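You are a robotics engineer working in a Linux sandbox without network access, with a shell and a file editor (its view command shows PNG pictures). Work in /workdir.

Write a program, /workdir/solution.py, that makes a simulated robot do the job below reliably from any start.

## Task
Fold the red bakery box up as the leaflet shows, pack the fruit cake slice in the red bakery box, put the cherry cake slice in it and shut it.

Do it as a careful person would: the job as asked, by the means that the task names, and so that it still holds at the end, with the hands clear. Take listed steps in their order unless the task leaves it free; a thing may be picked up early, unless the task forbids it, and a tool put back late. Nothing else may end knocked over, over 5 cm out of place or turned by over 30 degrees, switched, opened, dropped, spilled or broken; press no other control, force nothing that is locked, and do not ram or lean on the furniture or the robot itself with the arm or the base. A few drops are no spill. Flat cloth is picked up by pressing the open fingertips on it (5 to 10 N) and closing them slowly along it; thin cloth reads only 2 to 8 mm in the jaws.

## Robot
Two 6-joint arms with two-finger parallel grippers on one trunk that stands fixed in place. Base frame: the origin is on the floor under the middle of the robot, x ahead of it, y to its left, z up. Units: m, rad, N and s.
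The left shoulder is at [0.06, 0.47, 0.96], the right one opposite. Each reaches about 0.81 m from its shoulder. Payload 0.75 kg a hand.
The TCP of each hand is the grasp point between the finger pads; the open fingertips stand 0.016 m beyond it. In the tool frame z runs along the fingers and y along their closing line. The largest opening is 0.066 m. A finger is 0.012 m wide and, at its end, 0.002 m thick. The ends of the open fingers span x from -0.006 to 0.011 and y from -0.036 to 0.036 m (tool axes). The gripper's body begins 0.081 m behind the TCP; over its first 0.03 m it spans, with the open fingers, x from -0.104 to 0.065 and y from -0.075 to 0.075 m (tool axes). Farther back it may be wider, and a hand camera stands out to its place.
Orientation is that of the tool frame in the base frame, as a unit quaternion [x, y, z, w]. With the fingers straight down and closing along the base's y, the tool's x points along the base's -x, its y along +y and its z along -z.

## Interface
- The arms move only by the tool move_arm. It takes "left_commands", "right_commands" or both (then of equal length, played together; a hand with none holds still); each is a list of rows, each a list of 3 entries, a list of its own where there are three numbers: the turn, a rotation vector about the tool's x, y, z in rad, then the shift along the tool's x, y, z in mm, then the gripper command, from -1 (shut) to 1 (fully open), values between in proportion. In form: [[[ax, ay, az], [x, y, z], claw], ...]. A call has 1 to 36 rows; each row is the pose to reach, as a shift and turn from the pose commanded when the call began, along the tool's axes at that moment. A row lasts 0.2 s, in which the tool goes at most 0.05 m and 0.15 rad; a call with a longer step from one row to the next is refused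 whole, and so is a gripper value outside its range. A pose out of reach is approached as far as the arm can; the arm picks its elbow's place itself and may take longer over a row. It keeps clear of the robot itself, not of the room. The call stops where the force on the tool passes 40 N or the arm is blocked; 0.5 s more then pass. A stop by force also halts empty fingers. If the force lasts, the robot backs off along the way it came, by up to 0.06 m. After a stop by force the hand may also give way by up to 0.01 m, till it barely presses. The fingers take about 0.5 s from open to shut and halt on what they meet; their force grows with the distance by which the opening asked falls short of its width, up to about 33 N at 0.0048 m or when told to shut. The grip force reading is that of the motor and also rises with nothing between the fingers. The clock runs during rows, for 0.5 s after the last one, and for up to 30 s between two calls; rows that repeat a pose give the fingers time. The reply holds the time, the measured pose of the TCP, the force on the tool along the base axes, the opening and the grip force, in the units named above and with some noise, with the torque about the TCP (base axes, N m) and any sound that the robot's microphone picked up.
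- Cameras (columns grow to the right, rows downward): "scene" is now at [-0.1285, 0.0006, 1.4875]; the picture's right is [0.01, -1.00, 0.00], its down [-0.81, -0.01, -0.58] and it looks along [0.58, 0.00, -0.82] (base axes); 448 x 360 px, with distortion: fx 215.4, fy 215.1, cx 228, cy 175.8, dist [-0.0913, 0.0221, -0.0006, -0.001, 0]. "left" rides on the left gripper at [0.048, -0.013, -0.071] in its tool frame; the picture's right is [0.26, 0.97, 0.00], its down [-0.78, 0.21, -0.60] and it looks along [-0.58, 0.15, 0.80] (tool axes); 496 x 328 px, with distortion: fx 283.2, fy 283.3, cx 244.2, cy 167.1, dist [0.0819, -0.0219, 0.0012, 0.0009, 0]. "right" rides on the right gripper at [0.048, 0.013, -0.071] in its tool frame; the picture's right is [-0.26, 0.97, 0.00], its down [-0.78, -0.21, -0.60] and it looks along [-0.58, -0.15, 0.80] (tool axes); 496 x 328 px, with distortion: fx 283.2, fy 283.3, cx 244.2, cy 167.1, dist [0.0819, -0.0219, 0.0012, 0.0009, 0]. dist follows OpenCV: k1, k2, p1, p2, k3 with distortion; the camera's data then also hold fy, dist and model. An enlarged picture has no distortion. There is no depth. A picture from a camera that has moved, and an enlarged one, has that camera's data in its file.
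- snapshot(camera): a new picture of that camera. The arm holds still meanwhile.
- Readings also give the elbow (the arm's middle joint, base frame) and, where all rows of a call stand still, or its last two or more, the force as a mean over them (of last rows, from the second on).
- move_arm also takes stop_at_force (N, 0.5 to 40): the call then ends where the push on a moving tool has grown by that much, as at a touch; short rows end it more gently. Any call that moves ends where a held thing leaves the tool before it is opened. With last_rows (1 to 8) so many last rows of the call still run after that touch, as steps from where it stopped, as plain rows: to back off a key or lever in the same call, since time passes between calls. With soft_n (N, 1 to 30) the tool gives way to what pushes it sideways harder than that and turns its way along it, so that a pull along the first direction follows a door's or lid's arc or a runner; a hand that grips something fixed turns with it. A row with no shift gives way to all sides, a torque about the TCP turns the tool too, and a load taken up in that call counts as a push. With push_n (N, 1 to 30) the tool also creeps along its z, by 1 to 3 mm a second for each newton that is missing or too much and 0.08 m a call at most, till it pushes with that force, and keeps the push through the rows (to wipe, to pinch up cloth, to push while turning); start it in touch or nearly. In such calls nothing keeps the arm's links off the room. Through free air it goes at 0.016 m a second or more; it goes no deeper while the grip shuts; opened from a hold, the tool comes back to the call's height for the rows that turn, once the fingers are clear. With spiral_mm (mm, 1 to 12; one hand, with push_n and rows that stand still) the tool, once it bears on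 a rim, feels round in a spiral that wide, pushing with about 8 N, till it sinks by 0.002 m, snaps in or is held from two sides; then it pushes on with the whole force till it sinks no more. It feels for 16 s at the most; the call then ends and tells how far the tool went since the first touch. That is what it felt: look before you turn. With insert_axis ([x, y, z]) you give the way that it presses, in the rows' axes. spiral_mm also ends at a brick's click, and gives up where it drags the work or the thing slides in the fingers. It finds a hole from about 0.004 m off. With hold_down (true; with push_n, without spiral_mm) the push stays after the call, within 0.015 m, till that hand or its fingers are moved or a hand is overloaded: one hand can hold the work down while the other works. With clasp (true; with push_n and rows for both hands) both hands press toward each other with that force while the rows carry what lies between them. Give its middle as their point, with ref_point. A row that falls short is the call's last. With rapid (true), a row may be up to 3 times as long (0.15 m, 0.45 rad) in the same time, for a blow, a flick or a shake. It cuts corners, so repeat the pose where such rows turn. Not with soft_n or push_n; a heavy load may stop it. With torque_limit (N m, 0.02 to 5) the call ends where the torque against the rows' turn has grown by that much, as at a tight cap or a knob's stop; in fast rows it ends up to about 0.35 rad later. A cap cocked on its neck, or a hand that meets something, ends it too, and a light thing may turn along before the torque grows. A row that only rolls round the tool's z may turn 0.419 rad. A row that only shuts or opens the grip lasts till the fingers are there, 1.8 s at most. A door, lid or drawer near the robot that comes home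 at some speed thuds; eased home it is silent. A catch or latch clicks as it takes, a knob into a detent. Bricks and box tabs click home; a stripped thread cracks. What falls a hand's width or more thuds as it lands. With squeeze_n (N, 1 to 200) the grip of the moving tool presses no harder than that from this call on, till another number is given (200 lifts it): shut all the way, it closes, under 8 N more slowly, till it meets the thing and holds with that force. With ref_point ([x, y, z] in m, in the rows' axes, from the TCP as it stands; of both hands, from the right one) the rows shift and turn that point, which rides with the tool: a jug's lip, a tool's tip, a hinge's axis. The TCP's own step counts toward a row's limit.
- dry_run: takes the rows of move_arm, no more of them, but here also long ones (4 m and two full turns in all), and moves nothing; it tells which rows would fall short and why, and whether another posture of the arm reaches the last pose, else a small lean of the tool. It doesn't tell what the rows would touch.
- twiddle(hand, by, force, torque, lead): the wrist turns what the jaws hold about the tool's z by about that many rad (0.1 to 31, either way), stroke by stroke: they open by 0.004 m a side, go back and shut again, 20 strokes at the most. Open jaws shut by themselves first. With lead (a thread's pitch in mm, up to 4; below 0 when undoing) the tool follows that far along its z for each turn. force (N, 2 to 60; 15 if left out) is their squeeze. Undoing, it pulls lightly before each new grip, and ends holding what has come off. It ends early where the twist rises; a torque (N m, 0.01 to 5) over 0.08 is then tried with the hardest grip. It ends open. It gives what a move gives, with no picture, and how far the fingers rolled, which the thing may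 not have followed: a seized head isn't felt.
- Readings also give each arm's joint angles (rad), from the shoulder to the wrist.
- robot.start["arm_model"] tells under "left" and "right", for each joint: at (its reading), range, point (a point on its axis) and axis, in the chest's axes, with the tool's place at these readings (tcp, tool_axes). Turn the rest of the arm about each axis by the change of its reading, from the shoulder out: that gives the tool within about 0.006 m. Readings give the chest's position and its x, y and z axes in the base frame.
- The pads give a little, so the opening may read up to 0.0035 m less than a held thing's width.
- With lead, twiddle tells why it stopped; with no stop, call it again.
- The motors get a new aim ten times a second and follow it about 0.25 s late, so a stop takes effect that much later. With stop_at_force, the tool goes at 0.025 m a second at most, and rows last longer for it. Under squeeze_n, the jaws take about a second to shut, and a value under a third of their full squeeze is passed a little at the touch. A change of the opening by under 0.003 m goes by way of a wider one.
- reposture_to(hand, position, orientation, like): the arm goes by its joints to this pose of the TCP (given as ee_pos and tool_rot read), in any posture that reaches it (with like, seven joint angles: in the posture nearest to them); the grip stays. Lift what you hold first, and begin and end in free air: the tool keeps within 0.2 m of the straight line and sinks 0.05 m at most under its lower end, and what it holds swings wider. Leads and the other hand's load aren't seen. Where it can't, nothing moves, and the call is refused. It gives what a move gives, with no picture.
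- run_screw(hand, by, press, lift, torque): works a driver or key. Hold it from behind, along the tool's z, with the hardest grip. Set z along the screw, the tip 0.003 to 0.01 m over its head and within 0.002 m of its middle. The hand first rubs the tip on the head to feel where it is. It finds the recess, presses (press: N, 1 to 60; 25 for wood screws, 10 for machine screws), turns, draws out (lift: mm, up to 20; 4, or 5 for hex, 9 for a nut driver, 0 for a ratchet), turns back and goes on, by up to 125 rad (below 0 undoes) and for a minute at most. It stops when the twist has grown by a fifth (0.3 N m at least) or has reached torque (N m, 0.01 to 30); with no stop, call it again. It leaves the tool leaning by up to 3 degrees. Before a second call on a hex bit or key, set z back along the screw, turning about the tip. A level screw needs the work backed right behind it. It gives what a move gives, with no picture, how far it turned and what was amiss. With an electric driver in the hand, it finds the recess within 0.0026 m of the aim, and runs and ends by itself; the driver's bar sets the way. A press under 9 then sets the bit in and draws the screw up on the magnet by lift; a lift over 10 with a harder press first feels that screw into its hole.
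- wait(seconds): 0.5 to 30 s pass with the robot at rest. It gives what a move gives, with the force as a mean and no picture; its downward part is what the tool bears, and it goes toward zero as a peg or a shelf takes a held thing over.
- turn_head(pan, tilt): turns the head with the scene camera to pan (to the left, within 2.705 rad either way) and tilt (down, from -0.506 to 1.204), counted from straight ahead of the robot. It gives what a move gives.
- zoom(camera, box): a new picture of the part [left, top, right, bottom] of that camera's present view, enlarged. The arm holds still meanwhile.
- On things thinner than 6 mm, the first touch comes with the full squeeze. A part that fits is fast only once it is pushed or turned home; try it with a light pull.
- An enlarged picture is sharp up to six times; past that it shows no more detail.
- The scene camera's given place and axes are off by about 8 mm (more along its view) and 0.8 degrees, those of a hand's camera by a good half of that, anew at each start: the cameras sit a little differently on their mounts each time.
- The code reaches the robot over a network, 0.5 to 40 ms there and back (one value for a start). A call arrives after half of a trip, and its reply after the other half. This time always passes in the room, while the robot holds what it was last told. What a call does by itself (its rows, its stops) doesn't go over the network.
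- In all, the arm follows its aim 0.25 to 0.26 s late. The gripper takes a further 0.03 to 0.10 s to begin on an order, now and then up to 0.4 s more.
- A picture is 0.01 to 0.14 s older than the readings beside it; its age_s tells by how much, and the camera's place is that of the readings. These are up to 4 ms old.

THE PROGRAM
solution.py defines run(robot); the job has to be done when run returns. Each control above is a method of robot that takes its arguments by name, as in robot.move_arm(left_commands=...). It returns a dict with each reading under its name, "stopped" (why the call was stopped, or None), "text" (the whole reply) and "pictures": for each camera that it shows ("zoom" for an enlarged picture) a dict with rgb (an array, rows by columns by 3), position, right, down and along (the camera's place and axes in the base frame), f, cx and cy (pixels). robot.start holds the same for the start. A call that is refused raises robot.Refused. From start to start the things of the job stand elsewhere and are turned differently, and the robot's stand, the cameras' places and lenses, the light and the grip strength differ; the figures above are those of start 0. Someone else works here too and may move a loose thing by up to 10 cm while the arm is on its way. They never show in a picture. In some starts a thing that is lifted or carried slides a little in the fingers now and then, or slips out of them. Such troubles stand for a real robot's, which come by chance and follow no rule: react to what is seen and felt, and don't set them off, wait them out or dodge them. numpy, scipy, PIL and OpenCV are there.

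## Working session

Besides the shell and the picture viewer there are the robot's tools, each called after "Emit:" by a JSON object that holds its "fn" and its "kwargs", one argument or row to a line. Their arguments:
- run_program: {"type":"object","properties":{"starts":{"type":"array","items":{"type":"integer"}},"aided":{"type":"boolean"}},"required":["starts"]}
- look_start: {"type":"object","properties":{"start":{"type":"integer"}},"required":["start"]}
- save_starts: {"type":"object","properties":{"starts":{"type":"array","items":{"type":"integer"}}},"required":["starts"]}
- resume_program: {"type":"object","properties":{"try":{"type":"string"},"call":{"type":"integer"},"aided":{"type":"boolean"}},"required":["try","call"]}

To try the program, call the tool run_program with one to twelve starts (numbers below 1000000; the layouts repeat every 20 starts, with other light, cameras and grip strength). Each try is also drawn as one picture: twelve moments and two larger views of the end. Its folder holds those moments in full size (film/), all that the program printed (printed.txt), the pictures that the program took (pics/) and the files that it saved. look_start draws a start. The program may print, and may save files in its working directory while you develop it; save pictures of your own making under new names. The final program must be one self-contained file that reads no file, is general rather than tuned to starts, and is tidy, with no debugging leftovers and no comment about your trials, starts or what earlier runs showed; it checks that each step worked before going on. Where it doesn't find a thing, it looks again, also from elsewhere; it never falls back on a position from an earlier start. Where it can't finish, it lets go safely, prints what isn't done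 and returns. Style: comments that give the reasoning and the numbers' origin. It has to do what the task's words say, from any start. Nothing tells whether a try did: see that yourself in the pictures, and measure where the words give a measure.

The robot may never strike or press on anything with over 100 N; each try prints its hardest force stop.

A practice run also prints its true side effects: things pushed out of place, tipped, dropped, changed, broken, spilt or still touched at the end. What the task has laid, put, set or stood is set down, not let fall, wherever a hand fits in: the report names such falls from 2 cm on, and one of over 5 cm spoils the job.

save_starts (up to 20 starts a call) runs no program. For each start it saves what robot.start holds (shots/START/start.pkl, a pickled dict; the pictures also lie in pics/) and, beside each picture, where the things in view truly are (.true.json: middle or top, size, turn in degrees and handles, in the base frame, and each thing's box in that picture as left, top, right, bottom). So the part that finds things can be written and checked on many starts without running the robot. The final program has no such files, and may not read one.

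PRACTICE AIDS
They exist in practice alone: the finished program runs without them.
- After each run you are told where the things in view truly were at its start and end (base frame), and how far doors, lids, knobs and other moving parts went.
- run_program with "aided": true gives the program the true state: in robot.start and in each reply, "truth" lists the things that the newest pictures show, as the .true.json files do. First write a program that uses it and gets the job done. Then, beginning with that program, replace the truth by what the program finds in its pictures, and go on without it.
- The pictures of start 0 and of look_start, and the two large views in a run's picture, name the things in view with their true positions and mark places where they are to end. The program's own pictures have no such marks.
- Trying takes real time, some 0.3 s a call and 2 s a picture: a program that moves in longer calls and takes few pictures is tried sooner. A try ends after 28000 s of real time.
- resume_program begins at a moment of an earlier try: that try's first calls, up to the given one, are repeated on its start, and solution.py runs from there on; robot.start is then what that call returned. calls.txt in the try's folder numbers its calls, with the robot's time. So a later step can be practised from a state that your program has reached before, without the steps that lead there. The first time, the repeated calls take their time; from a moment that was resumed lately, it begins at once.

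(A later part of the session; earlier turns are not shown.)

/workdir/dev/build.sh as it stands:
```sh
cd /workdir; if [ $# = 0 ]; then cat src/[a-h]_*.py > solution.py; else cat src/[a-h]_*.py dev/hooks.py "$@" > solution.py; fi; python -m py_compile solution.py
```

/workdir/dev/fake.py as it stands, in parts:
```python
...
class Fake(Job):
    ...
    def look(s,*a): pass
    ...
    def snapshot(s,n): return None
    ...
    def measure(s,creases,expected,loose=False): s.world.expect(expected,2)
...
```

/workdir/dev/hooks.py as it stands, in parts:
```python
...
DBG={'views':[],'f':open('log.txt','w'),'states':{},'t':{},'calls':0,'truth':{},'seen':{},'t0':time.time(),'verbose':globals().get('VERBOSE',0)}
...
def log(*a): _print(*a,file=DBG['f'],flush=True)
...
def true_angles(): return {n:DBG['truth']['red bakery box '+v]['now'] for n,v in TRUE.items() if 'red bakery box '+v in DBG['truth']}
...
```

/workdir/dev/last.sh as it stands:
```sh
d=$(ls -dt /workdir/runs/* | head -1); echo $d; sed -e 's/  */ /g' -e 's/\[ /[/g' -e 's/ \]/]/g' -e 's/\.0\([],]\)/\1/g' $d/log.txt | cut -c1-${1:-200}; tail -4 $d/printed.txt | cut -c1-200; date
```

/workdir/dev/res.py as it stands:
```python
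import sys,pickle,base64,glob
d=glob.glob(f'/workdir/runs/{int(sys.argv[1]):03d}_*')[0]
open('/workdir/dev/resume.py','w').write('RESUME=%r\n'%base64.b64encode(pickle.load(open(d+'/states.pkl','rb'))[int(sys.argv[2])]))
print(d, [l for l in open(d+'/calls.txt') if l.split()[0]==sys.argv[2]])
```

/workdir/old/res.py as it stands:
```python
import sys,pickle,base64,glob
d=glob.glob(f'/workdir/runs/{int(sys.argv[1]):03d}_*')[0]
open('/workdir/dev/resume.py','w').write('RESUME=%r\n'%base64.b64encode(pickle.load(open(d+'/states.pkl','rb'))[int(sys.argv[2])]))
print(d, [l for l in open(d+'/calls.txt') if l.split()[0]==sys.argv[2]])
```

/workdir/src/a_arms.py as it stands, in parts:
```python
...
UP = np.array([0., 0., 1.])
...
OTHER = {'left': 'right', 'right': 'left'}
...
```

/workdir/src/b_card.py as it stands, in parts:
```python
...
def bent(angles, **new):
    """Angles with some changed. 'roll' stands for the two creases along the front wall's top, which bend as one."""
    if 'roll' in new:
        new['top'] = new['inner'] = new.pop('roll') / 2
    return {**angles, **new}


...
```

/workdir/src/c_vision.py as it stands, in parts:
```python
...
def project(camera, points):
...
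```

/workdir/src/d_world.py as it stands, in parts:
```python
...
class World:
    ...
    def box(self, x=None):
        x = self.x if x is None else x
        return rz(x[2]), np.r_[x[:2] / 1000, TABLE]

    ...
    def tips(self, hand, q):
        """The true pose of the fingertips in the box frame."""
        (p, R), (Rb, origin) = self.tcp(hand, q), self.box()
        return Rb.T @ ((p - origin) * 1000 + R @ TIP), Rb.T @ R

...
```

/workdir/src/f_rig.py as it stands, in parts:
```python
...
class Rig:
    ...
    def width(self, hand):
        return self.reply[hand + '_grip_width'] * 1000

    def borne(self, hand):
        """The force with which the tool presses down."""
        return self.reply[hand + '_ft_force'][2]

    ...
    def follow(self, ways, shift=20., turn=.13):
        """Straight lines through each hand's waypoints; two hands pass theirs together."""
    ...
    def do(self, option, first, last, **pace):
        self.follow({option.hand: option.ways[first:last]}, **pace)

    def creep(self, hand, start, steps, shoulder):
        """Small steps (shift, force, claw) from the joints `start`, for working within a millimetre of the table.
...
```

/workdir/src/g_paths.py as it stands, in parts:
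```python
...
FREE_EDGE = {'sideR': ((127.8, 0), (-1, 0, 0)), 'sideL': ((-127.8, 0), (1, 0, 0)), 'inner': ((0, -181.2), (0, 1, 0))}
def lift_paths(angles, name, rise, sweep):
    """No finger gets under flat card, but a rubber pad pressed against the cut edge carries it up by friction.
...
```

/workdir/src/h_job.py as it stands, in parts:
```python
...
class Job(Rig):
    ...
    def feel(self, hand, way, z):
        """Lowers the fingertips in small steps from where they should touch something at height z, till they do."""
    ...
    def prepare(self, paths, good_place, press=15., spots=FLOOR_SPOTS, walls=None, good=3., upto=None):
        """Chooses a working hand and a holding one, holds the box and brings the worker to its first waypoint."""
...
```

```bash
cd /workdir; cat > dev/e1.py <<'E'
LIMIT=1500
CROPS=[]
def crop(s,h,tag,side):
    c=s.snapshot(h); cam={**c,**s.world.mount[h]}; u=project(cam,np.array([3.3,side*25,16.]))
    im=cv2.getRectSubPix(c['rgb'],(80,60),(float(u[0]),float(u[1]))); im=cv2.resize(im,None,fx=3,fy=3,interpolation=cv2.INTER_CUBIC); cv2.putText(im,tag,(2,12),0,.45,(0,255,0)); CROPS.append(im)
def test(s):
    name='sideR'
    for k in range(4):
        angles=s.world.angles(); d=np.array(FREE_EDGE[name][1],float); press=4
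        rise=[bent(angles,**{name:a}) for a in (4,9,14,19)]; sweep=[(bent(angles,**{name:60}),10,48,.3)]
        spots=[(cost+abs(y)/60,d[:2]*x+d[1::-1]*y) for cost,x in ((.4,55),(0,30),(0,0),(.1,-30)) for y in (0,30,-30)]
        o=s.prepare(lift_paths(angles,name,rise,sweep),name,17,spots,()); h,ways=o.hand,o.ways
        side=-np.sign(ways[2].R[:,1]@d)
        def note(tag): crop(s,h,tag,side); p,R=s.tips(h); log(tag,f"a{true_angles()[name]:.1f}",(p+R[:,1]*side*25).round(1),'F',(s.world.box()[0].T@s.reply[h+'_ft_force']).round(),f'w{s.width(h):.1f}',(np.array(DBG['truth']['red bakery box']['centre'][:2])*1000).round(1))
        s.do(o,1,2); s.look(h); claw=ways[2].claw; note('above')
        s.feel(h,ways[2],0); note('felt')
        start,slide=s.q[h],d*((ways[3].p-s.tips(h)[0])@d+4)
        s.creep(h,start,[(slide*w,d*press*p,claw) for w,p in ((.5,0),(1,.3),(1,.7),(1,1),(1,1))],1); note('slid')
        for w in ways[4:7]:
            s.creep(h,start,[(slide+w.p-ways[3].p,d*press,claw)],-1); note('rise')
        s.follow({h:[ways[0]._replace(p=s.tips(h)[0]+UP*30)]}); s.planner.failed.append(o); s.measure((name,),angles)
    cv2.imwrite('crops.png',np.vstack([np.hstack(CROPS[i:i+6]) for i in range(0,len(CROPS),6)])[...,::-1])
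E
python dev/res.py 70 116; sh dev/build.sh dev/resume.py dev/e1.py
```

```text
/workdir/runs/070_start4 ['116 148.2 s zoom\n']
```

Emit:
{"fn": "resume_program", "kwargs": {
  "try": "runs/070_start4",
  "call": 116,
  "aided": true
}}

```text
start 4: the program ran to its end; ended at 239 s after 109 calls; force stops 0; side effects: sb box is still touched; picture: runs/071_start4/film.png
truly, at the start (base frame, m): red bakery box middle [0.422, -0.005, 0.741], turned -5.0 degrees; fruit cake slice middle [0.386, -0.314, 0.76], turned -114.0 degrees; red bakery box inside top [0.422, -0.003, 0.743], turned -5.0 degrees; cherry cake slice middle [0.466, -0.356, 0.76], turned -121.0 degrees; serving board middle [0.426, -0.335, 0.745], turned -117.0 degrees; red bakery box left back ear middle [0.329, 0.103, 0.741], turned to 0.0 degrees (shut 90.0, open 0.0); red bakery box left side middle [0.32, 0.004, 0.741], turned to -0.0 degrees (shut 90.0, open 0.0); red bakery box inner wall middle [0.408, -0.161, 0.741], turned to 0.0 degrees (shut 90.0, open 0.0); red bakery box back wall middle [0.431, 0.094, 0.741], turned to -0.0 degrees (shut 90.0, open 0.0); red bakery box wall top middle [0.411, -0.133, 0.741], turned to -0.0 degrees (shut 90.0, open 0.0); red bakery box left lid wing middle [0.349, 0.2, 0.741], turned to 0.0 degrees (shut 90.0, open 0.0); red bakery box left front ear middle [0.312, -0.096, 0.741], turned to -0.0 degrees (shut 90.0, open 0.0); red bakery box front wall middle [0.413, -0.104, 0.741], turned to -0.0 degrees (shut 90.0, open 0.0); red bakery box lid middle [0.439, 0.189, 0.741], turned to 0.0 degrees (shut 90.0, open 0.0); red bakery box right front ear middle [0.515, -0.114, 0.741], turned to -0.0 degrees (shut 90.0, open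 0.0); red bakery box right back ear middle [0.533, 0.085, 0.741], turned to 0.0 degrees (shut 90.0, open 0.0)
truly, at the end (base frame, m): red bakery box middle [0.401, 0.122, 0.741], turned 23.0 degrees; red bakery box inside top [0.4, 0.124, 0.743], turned 23.0 degrees; cherry cake slice middle [0.466, -0.356, 0.76], turned -121.0 degrees; red bakery box left side middle [0.326, 0.09, 0.767], turned to 79.7 degrees (shut 90.0, open 0.0); red bakery box left front ear middle [0.365, -0.002, 0.767], turned to -0.6 degrees (shut 90.0, open 0.0); red bakery box front wall middle [0.44, 0.03, 0.742], turned to 0.1 degrees (shut 90.0, open 0.0); red bakery box left back ear middle [0.287, 0.181, 0.766], turned to -0.6 degrees (shut 90.0, open 0.0); red bakery box back wall middle [0.362, 0.214, 0.741], turned to 0.1 degrees (shut 90.0, open 0.0); red bakery box wall top middle [0.451, 0.004, 0.742], turned to -0.0 degrees (shut 90.0, open 0.0); red bakery box right side middle [0.495, 0.162, 0.741], turned to 0.0 degrees (shut 90.0, open 0.0); red bakery box inner wall middle [0.463, -0.023, 0.742], turned to -0.0 degrees (shut 90.0, open 0.0); red bakery box right front ear middle [0.534, 0.07, 0.742], turned to 0.1 degrees (shut 90.0, open 0.0); red bakery box right back ear middle [0.456, 0.253, 0.742], turned to 0.2 degrees (shut 90.0, open 0.0); red bakery box lid middle [0.324, 0.301, 0.742], turned to -0.0 degrees (shut 90.0, open 0.0); red bakery box left lid wing middle [0.239, 0.268, 0.742], turned to 0.1 degrees (shut 90.0, open 0.0); red bakery box right lid wing middle [0.407, 0.339, 0.742], turned to 0.1 degrees (shut 90.0, open 0.0)
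truly, parts that move: red bakery box left back ear turns from 90 (shut) to 0 (open) degrees: 0 at the start, -5.4 to 0.1 on the way, -0.6 at the end; red bakery box left side turns from 90 (shut) to 0 (open) degrees: -0 at the start, -0 to 137.3 on the way, 79.7 at the end; red bakery box inner wall turns from 90 (shut) to 0 (open) degrees: 0 at the start, 0 to 0 on the way, -0 at the end; red bakery box back wall turns from 90 (shut) to 0 (open) degrees: -0 at the start, -0.1 to 0.1 on the way, 0.1 at the end; red bakery box wall top turns from 90 (shut) to 0 (open) degrees: -0 at the start, -0 to -0 on the way, -0 at the end; red bakery box left lid wing turns from 90 (shut) to 0 (open) degrees: 0 at the start, 0 to 0.1 on the way, 0.1 at the end; red bakery box left front ear turns from 90 (shut) to 0 (open) degrees: -0 at the start, -5.5 to -0 on the way, -0.6 at the end; red bakery box front wall turns from 90 (shut) to 0 (open) degrees: -0 at the start, -0 to 0.1 on the way, 0.1 at the end
```

```bash
cd /workdir; sh dev/last.sh 170; cp runs/071*/crops.png pics/m.png
```

```text
/workdir/runs/071_start4
#116 plan l0.6/g67/az180t8[107,0,3] r1.2/g15/az30t12[-30,-30,4] 0s
above a0.0 [132. 1.3 8.7] F [3. -6. 5.] w49.7 [394. 103.]
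felt a0.0 [132.2 0.9 0.9] F [2. 0. 14.] w49.2 [394. 103.]
slid a0.0 [128.7 0.5 1.3] F [5. 6. 10.] w50.7 [395. 103.]
rise a1.1 [126.3 2.2 3.] F [5. 4. -8.] w51.2 [394. 104.]
rise a4.2 [126.2 2.7 6.] F [7. 2. -9.] w51.2 [394. 104.]
rise a7.9 [126.1 2.7 9.1] F [20. -18. -9.] w51.2 [394. 104.]
#144 t173 measured sideR -0(-0) [393. 106. 23.] sideL=80 <r 394 105 z1 22 t0> <f 386 -314 z20 -114 t0> <c 466 -356 z20 -121 t0>
#144 plan l1.8/g29/az180t8[107,42,3] r1.0/g13/az60t24[-30,0,5] 0s
above a0.0 [131.7 42.9 7.4] F [2. -5. 4.] w49.6 [396. 108.]
felt a0.0 [132.3 43.2 0.7] F [7. -7. 16.] w48.9 [396. 108.]
slid a0.0 [129. 43. 1.3] F [8. 1. 8.] w50.7 [396. 108.]
rise a0.9 [126.9 43.8 2.7] F [14. -8. -9.] w50.8 [396. 108.]
rise a5.1 [126.5 44.1 6.6] F [14. -8. -9.] w50.8 [395. 108.]
rise a9.7 [126.1 44.3 10.6] F [19. -15. -10.] w50.8 [395. 109.]
#172 t198 measured sideR -0(0) [394. 113. 23.] <r 396 111 z2 23 t0>
#172 plan l0.8/g67/az180t8[107,-18,3] r2.0/g12/az60t24[-30,-30,5] 0s
above a0.0 [133.4 -20.1 9.1] F [3. -6. 4.] w49.9 [398. 114.]
felt a0.0 [133.7 -19.6 0.8] F [11. -15. 14.] w49.2 [398. 114.]
slid a0.0 [126.7 -19.4 1.5] F [-5. 20. 9.] w50.5 [398. 115.]
rise a0.9 [126.7 -19.3 2.9] F [16. -14. -8.] w51.2 [398. 115.]
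rise a5.4 [126.6 -19.1 7.2] F [16. -11. -9.] w51.2 [398. 115.]
rise a9.7 [126.2 -18.6 11.] F [17. -13. -9.] w51.2 [398. 115.]
#200 t221 measured sideR -0(0) [397. 119. 24.] <r 399 118 z1 23 t0>
#200 plan l1.2/g67/az180t8[107,0,3] r1.8/g10/az30t24[-30,0,5] 1s
above a0.1 [131.7 0.9 8.5] F [2. -6. 4.] w49.7 [401. 121.]
felt a0.1 [132.5 0.4 0.9] F [8. -8. 15.] w49.1 [401. 121.]
slid a0.1 [126.8 0.7 1.7] F [0. 11. 8.] w50.8 [401. 122.]
rise a0.7 [126.7 0.7 2.7] F [12. -6. -8.] w51.2 [401. 122.]
rise a4.9 [126.7 0.9 6.3] F [13. -7. -8.] w51.0 [401. 122.]
rise a9.2 [126.4 1.1 10.5] F [16. -11. -10.] w51.1 [401. 122.]
#225 t238 measured sideR -0(0) [398. 123. 24.] <r 401 122 z1 23 t0>
END 275 238.5 {'move_arm': (50, 89), 'zoom': (15, 8), 'snapshot': (44, 24)} 
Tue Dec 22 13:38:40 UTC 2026
```

View /workdir/pics/m.png

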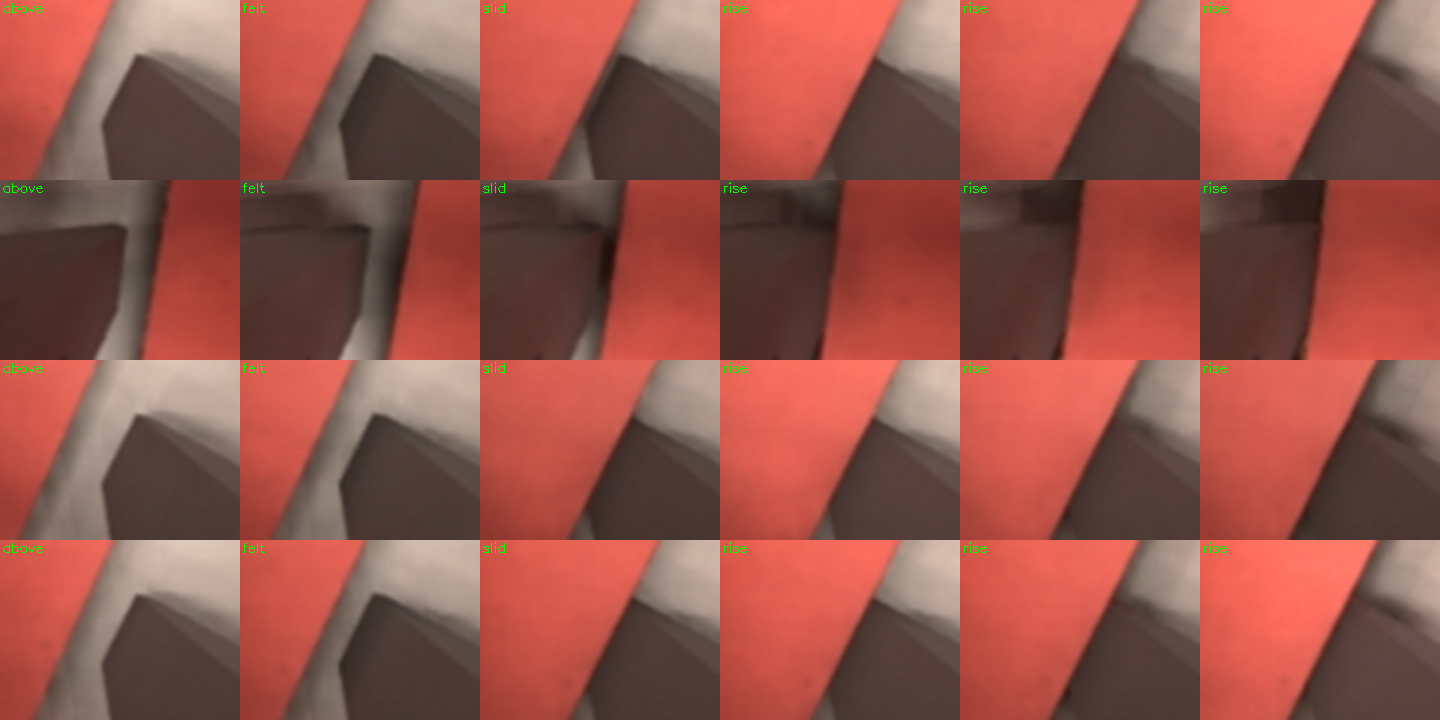

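```bash
cd /workdir; cat > dev/e1.py <<'E'
LIMIT=1500
def test(s):
    name='sideR'
    for k,press in enumerate((4,4,8,8)):
        angles=s.world.angles(); d=np.array(FREE_EDGE[name][1],float)
        if angles[name]>6: break
        rise=[bent(angles,**{name:a}) for a in (6,11,15,18,21,24,28,32)]; sweep=[(bent(angles,**{name:60}),10,48,.3)]
        spots=[(cost+abs(y)/60,d[:2]*x+d[1::-1]*y) for cost,x in ((.4,55),(0,30),(0,0),(.1,-30)) for y in (0,30,-30)]
        o=s.prepare(lift_paths(angles,name,rise,sweep),name,17,spots,()); h,ways=o.hand,o.ways
        side=-np.sign(ways[2].R[:,1]@d)
        def note(tag): p,R=s.tips(h); B=DBG['truth']['red bakery box']; log(tag,f"a{true_angles()[name]:.1f}",(p+R[:,1]*side*25).round(1),f'w{s.width(h):.1f}',(np.array(B['centre'])*1000).round(1),B['yaw'],B['tilt'],'hold',s.tips(OTHER[h])[0],s.borne(OTHER[h]))
        s.do(o,1,2); s.look(h); claw=ways[2].claw
        s.feel(h,ways[2],0)
        start,slide=s.q[h],d*((ways[3].p-s.tips(h)[0])@d+4)
        s.creep(h,start,[(slide*w,d*press*p,claw) for w,p in ((.5,0),(1,.3),(1,.7),(1,1),(1,1))],1); note('slid')
        for w in ways[4:12]:
            s.creep(h,start,[(slide+w.p-ways[3].p,d*press,claw)],-1); note('rise')
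            if s.width(h)<50 and true_angles()[name]<8: break
        s.follow({h:[ways[0]._replace(p=s.tips(h)[0]+UP*30)]}); s.planner.failed.append(o); s.measure((name,),angles)
E
sh dev/build.sh dev/resume.py dev/e1.py
```

```text
(no output)
```

Emit:
{"fn": "resume_program", "kwargs": {
  "try": "runs/070_start4",
  "call": 116,
  "aided": true
}}

```text
start 4: the program ran to its end; ended at 253 s after 100 calls; force stops 0; side effects: none; picture: runs/072_start4/film.png
truly, at the start (base frame, m): red bakery box middle [0.422, -0.005, 0.741], turned -5.0 degrees; fruit cake slice middle [0.386, -0.314, 0.76], turned -114.0 degrees; red bakery box inside top [0.422, -0.003, 0.743], turned -5.0 degrees; cherry cake slice middle [0.466, -0.356, 0.76], turned -121.0 degrees; serving board middle [0.426, -0.335, 0.745], turned -117.0 degrees; red bakery box left back ear middle [0.329, 0.103, 0.741], turned to 0.0 degrees (shut 90.0, open 0.0); red bakery box left side middle [0.32, 0.004, 0.741], turned to -0.0 degrees (shut 90.0, open 0.0); red bakery box inner wall middle [0.408, -0.161, 0.741], turned to 0.0 degrees (shut 90.0, open 0.0); red bakery box back wall middle [0.431, 0.094, 0.741], turned to -0.0 degrees (shut 90.0, open 0.0); red bakery box wall top middle [0.411, -0.133, 0.741], turned to -0.0 degrees (shut 90.0, open 0.0); red bakery box left lid wing middle [0.349, 0.2, 0.741], turned to 0.0 degrees (shut 90.0, open 0.0); red bakery box left front ear middle [0.312, -0.096, 0.741], turned to -0.0 degrees (shut 90.0, open 0.0); red bakery box front wall middle [0.413, -0.104, 0.741], turned to -0.0 degrees (shut 90.0, open 0.0); red bakery box lid middle [0.439, 0.189, 0.741], turned to 0.0 degrees (shut 90.0, open 0.0);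 red bakery box right front ear middle [0.515, -0.114, 0.741], turned to -0.0 degrees (shut 90.0, open 0.0); red bakery box right back ear middle [0.533, 0.085, 0.741], turned to 0.0 degrees (shut 90.0, open 0.0)
truly, at the end (base frame, m): red bakery box middle [0.402, 0.131, 0.741], turned 25.0 degrees; fruit cake slice middle [0.386, -0.314, 0.76], turned -114.0 degrees; red bakery box inside top [0.401, 0.132, 0.743], turned 25.0 degrees; cherry cake slice middle [0.466, -0.356, 0.76], turned -121.0 degrees; red bakery box right lid wing middle [0.403, 0.348, 0.742], turned to 0.1 degrees (shut 90.0, open 0.0); serving board middle [0.426, -0.335, 0.745], turned -117.0 degrees; red bakery box lid flap middle [0.284, 0.389, 0.742], turned to 0.0 degrees (shut 90.0, open 0.0); red bakery box lid middle [0.321, 0.307, 0.741], turned to 0.0 degrees (shut 90.0, open 0.0); red bakery box right back ear middle [0.453, 0.263, 0.748], turned to 0.2 degrees (shut 90.0, open 0.0); red bakery box back wall middle [0.36, 0.221, 0.741], turned to -0.0 degrees (shut 90.0, open 0.0); red bakery box left back ear middle [0.287, 0.187, 0.767], turned to -0.6 degrees (shut 90.0, open 0.0); red bakery box left lid wing middle [0.237, 0.272, 0.742], turned to 0.1 degrees (shut 90.0, open 0.0); red bakery box right side middle [0.494, 0.173, 0.748], turned to 14.2 degrees (shut 90.0, open 0.0); red bakery box left side middle [0.328, 0.097, 0.767], turned to 79.6 degrees (shut 90.0, open 0.0)
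truly, parts that move: red bakery box left back ear turns from 90 (shut) to 0 (open) degrees: 0 at the start, -0.7 to 0 on the way, -0.6 at the end; red bakery box left side turns from 90 (shut) to 0 (open) degrees: -0 at the start, -0 to 79.9 on the way, 79.6 at the end; red bakery box inner wall turns from 90 (shut) to 0 (open) degrees: 0 at the start, 0 to 0 on the way, -0 at the end; red bakery box back wall turns from 90 (shut) to 0 (open) degrees: -0 at the start, -0 to 0.1 on the way, -0 at the end; red bakery box wall top turns from 90 (shut) to 0 (open) degrees: -0 at the start, -0 to -0 on the way, -0 at the end; red bakery box left lid wing turns from 90 (shut) to 0 (open) degrees: 0 at the start, 0 to 0.1 on the way, 0.1 at the end; red bakery box left front ear turns from 90 (shut) to 0 (open) degrees: -0 at the start, -0.6 to -0 on the way, -0.6 at the end; red bakery box front wall turns from 90 (shut) to 0 (open) degrees: -0 at the start, -0 to 0.1 on the way, 0 at the end
```

```bash
cd /workdir; sh dev/last.sh 170
```

```text
/workdir/runs/072_start4
#116 plan l0.6/g67/az180t8[107,0,3] r1.2/g15/az30t12[-30,-30,4] 0s
slid a0.0 [126.8 0.7 1.3] w50.6 [395. 104. 741.] 22.0 0 hold [-32.8 -32. 3.7] 17.0
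rise a1.8 [126.3 2.1 3.7] w51.0 [394. 104. 741.] 22.0 0 hold [-33.2 -31.7 3.8] 17.2
rise a6.4 [126. 2.8 7.8] w51.3 [394. 105. 741.] 22.0 0 hold [-33.3 -31.7 4.] 17.4
rise a8.4 [125.6 3.3 9.6] w51.3 [394. 105. 741.] 22.0 0 hold [-33.4 -31.6 4.] 17.4
rise a10.8 [125.2 3.5 11.7] w51.2 [394. 105. 741.] 22.0 0 hold [-33.4 -31.5 3.9] 17.5
rise a-0.0 [111.2 -6.2 16.9] w49.9 [394. 105. 741.] 22.0 0 hold [-33.3 -31.4 3.9] 16.3
#140 t174 measured sideR -0(0) [394. 109. 23.] sideL=80 <r 395 107 z2 23 t0> <f 386 -314 z20 -114 t0> <c 466 -356 z20 -121 t0>
#140 plan l1.8/g29/az180t8[107,42,3] r1.0/g13/az60t24[-30,0,5] 1s
slid a0.0 [127. 43.2 1.3] w50.6 [397. 112. 741.] 23.0 0 hold [-34.3 -5.5 5.1] 17.5
rise a1.8 [126. 44.9 3.7] w51.1 [397. 112. 741.] 23.0 0 hold [-34.6 -5. 5.3] 19.0
rise a6.1 [125.9 45.1 7.5] w50.9 [396. 112. 741.] 23.0 0 hold [-34.6 -4.9 5.3] 17.5
rise a8.5 [125.7 45.2 9.6] w50.9 [396. 112. 741.] 23.0 0 hold [-34.6 -4.9 5.3] 17.8
rise a11.1 [124.9 45.9 11.8] w51.0 [396. 112. 741.] 23.0 0 hold [-34.7 -4.6 5.3] 18.4
rise a0.0 [112.7 37.7 16.1] w49.6 [396. 112. 741.] 23.0 0 hold [-34.7 -4.6 5.3] 18.0
#164 t201 measured sideR -0(0) [395. 117. 24.] <r 397 116 z1 23 t0>
#164 plan l0.8/g67/az180t8[107,-18,3] r2.0/g12/az60t24[-30,-30,5] 1s
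slid a-0.0 [125.7 -19.4 1.7] w51.6 [399. 119. 741.] 23.0 0 hold [-34.9 -35.2 5.3] 19.3
rise a3.3 [125.6 -19. 5.6] w51.8 [399. 119. 741.] 23.0 0 hold [-35.1 -35. 5.4] 19.7
rise a7.6 [125.1 -18.5 9.4] w51.8 [399. 119. 741.] 24.0 0 hold [-35.3 -34.9 5.4] 18.7
rise a11.0 [124.9 -18.4 12.3] w51.8 [398. 119. 741.] 24.0 0 hold [-35.3 -34.7 5.4] 19.0
rise a15.2 [124.1 -18.4 16.] w51.8 [398. 119. 741.] 24.0 0 hold [-35.3 -34.7 5.4] 19.2
rise a1.5 [119.8 -20.2 18.6] w50.1 [398. 119. 741.] 24.0 0 hold [-35.3 -34.7 5.4] 17.9
rise a1.1 [96.3 -31.2 19.7] w49.7 [398. 119. 741.] 24.0 0 hold [-35.1 -34.6 5.2] 17.7
#189 t227 measured sideR 1(1) [397. 123. 24.] <r 400 122 z1 24 t0>
#189 plan l1.4/g52/az180t8[107,18,3] r1.5/g13/az60t24[-30,-30,5] 0s
slid a1.1 [126.7 18.1 1.4] w51.2 [402. 126. 741.] 24.0 0 hold [-34.1 -34.1 5.] 19.0
rise a3.5 [125.4 19.9 4.6] w51.8 [401. 126. 741.] 24.0 0 hold [-34.5 -33.8 5.] 19.2
rise a8.1 [124.9 20.5 8.3] w51.6 [401. 127. 741.] 24.0 0 hold [-34.8 -33.9 4.9] 18.9
rise a12.1 [124.3 20.8 11.8] w51.6 [400. 127. 741.] 24.0 0 hold [-34.8 -33.9 4.9] 19.9
rise a14.0 [123.9 20.8 13.4] w51.4 [400. 127. 741.] 24.0 0 hold [-34.8 -33.9 4.9] 19.4
rise a17.3 [123.2 20.8 16.3] w51.4 [400. 127. 741.] 24.0 0 hold [-34.8 -33.7 4.9] 19.4
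rise a20.2 [122.7 20.7 18.6] w51.3 [400. 127. 741.] 24.0 0 hold [-34.8 -33.7 4.9] 19.5
rise a25.8 [120.4 21.3 23.2] w51.3 [400. 127. 741.] 25.0 0 hold [-34.9 -33.6 4.9] 19.4
rise a32.4 [118.4 19.7 27.3] w51.0 [400. 127. 741.] 25.0 0 hold [-34.9 -33.6 4.9] 18.7
#216 t253 measured sideR 14(14) [399. 131. 25.] sideR=14 <r 402 131 z1 25 t0>
END 140 252.7 {'move_arm': (64, 112), 'zoom': (16, 9), 'snapshot': (20, 13)} 
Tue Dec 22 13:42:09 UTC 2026
```

```bash
cd /workdir; wc -l src/*.py; ls dev; cat dev/build.sh; cat dev/e1.py; cat dev/last.sh
```

```text
   247 src/a_arms.py
   165 src/b_card.py
   341 src/c_vision.py
   147 src/d_world.py
   210 src/e_planner.py
   216 src/f_rig.py
   334 src/g_paths.py
   678 src/h_job.py
  2338 total
base.py
build.sh
core.py
debug.py
e1.py
e2.py
ed.py
fake.py
fold.py
hooks.py
last.sh
lay.py
meas.py
model.py
mont.py
off.py
offl.py
plan.py
res.py
resume.py
see.py
setup.py
shape.py
steps.py
sysid.py
cd /workdir; if [ $# = 0 ]; then cat src/[a-h]_*.py > solution.py; else cat src/[a-h]_*.py dev/hooks.py "$@" > solution.py; fi; python -m py_compile solution.py
LIMIT=1500
def test(s):
    name='sideR'
    for k,press in enumerate((4,4,8,8)):
        angles=s.world.angles(); d=np.array(FREE_EDGE[name][1],float)
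        if angles[name]>6: break
        rise=[bent(angles,**{name:a}) for a in (6,11,15,18,21,24,28,32)]; sweep=[(bent(angles,**{name:60}),10,48,.3)]
        spots=[(cost+abs(y)/60,d[:2]*x+d[1::-1]*y) for cost,x in ((.4,55),(0,30),(0,0),(.1,-30)) for y in (0,30,-30)]
        o=s.prepare(lift_paths(angles,name,rise,sweep),name,17,spots,()); h,ways=o.hand,o.ways
        side=-np.sign(ways[2].R[:,1]@d)
        def note(tag): p,R=s.tips(h); B=DBG['truth']['red bakery box']; log(tag,f"a{true_angles()[name]:.1f}",(p+R[:,1]*side*25).round(1),f'w{s.width(h):.1f}',(np.array(B['centre'])*1000).round(1),B['yaw'],B['tilt'],'hold',s.tips(OTHER[h])[0],s.borne(OTHER[h]))
        s.do(o,1,2); s.look(h); claw=ways[2].claw
        s.feel(h,ways[2],0)
        start,slide=s.q[h],d*((ways[3].p-s.tips(h)[0])@d+4)
        s.creep(h,start,[(slide*w,d*press*p,claw) for w,p in ((.5,0),(1,.3),(1,.7),(1,1),(1,1))],1); note('slid')
        for w in ways[4:12]:
            s.creep(h,start,[(slide+w.p-ways[3].p,d*press,claw)],-1); note('rise')
            if s.width(h)<50 and true_angles()[name]<8: break
        s.follow({h:[ways[0]._replace(p=s.tips(h)[0]+UP*30)]}); s.planner.failed.append(o); s.measure((name,),angles)
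d=$(ls -dt /workdir/runs/* | head -1); echo $d; sed -e 's/  */ /g' -e 's/\[ /[/g' -e 's/ \]/]/g' -e 's/\.0\([],]\)/\1/g' $d/log.txt | cut -c1-${1:-200}; tail -4 $d/printed.txt | cut -c1-200; date
```

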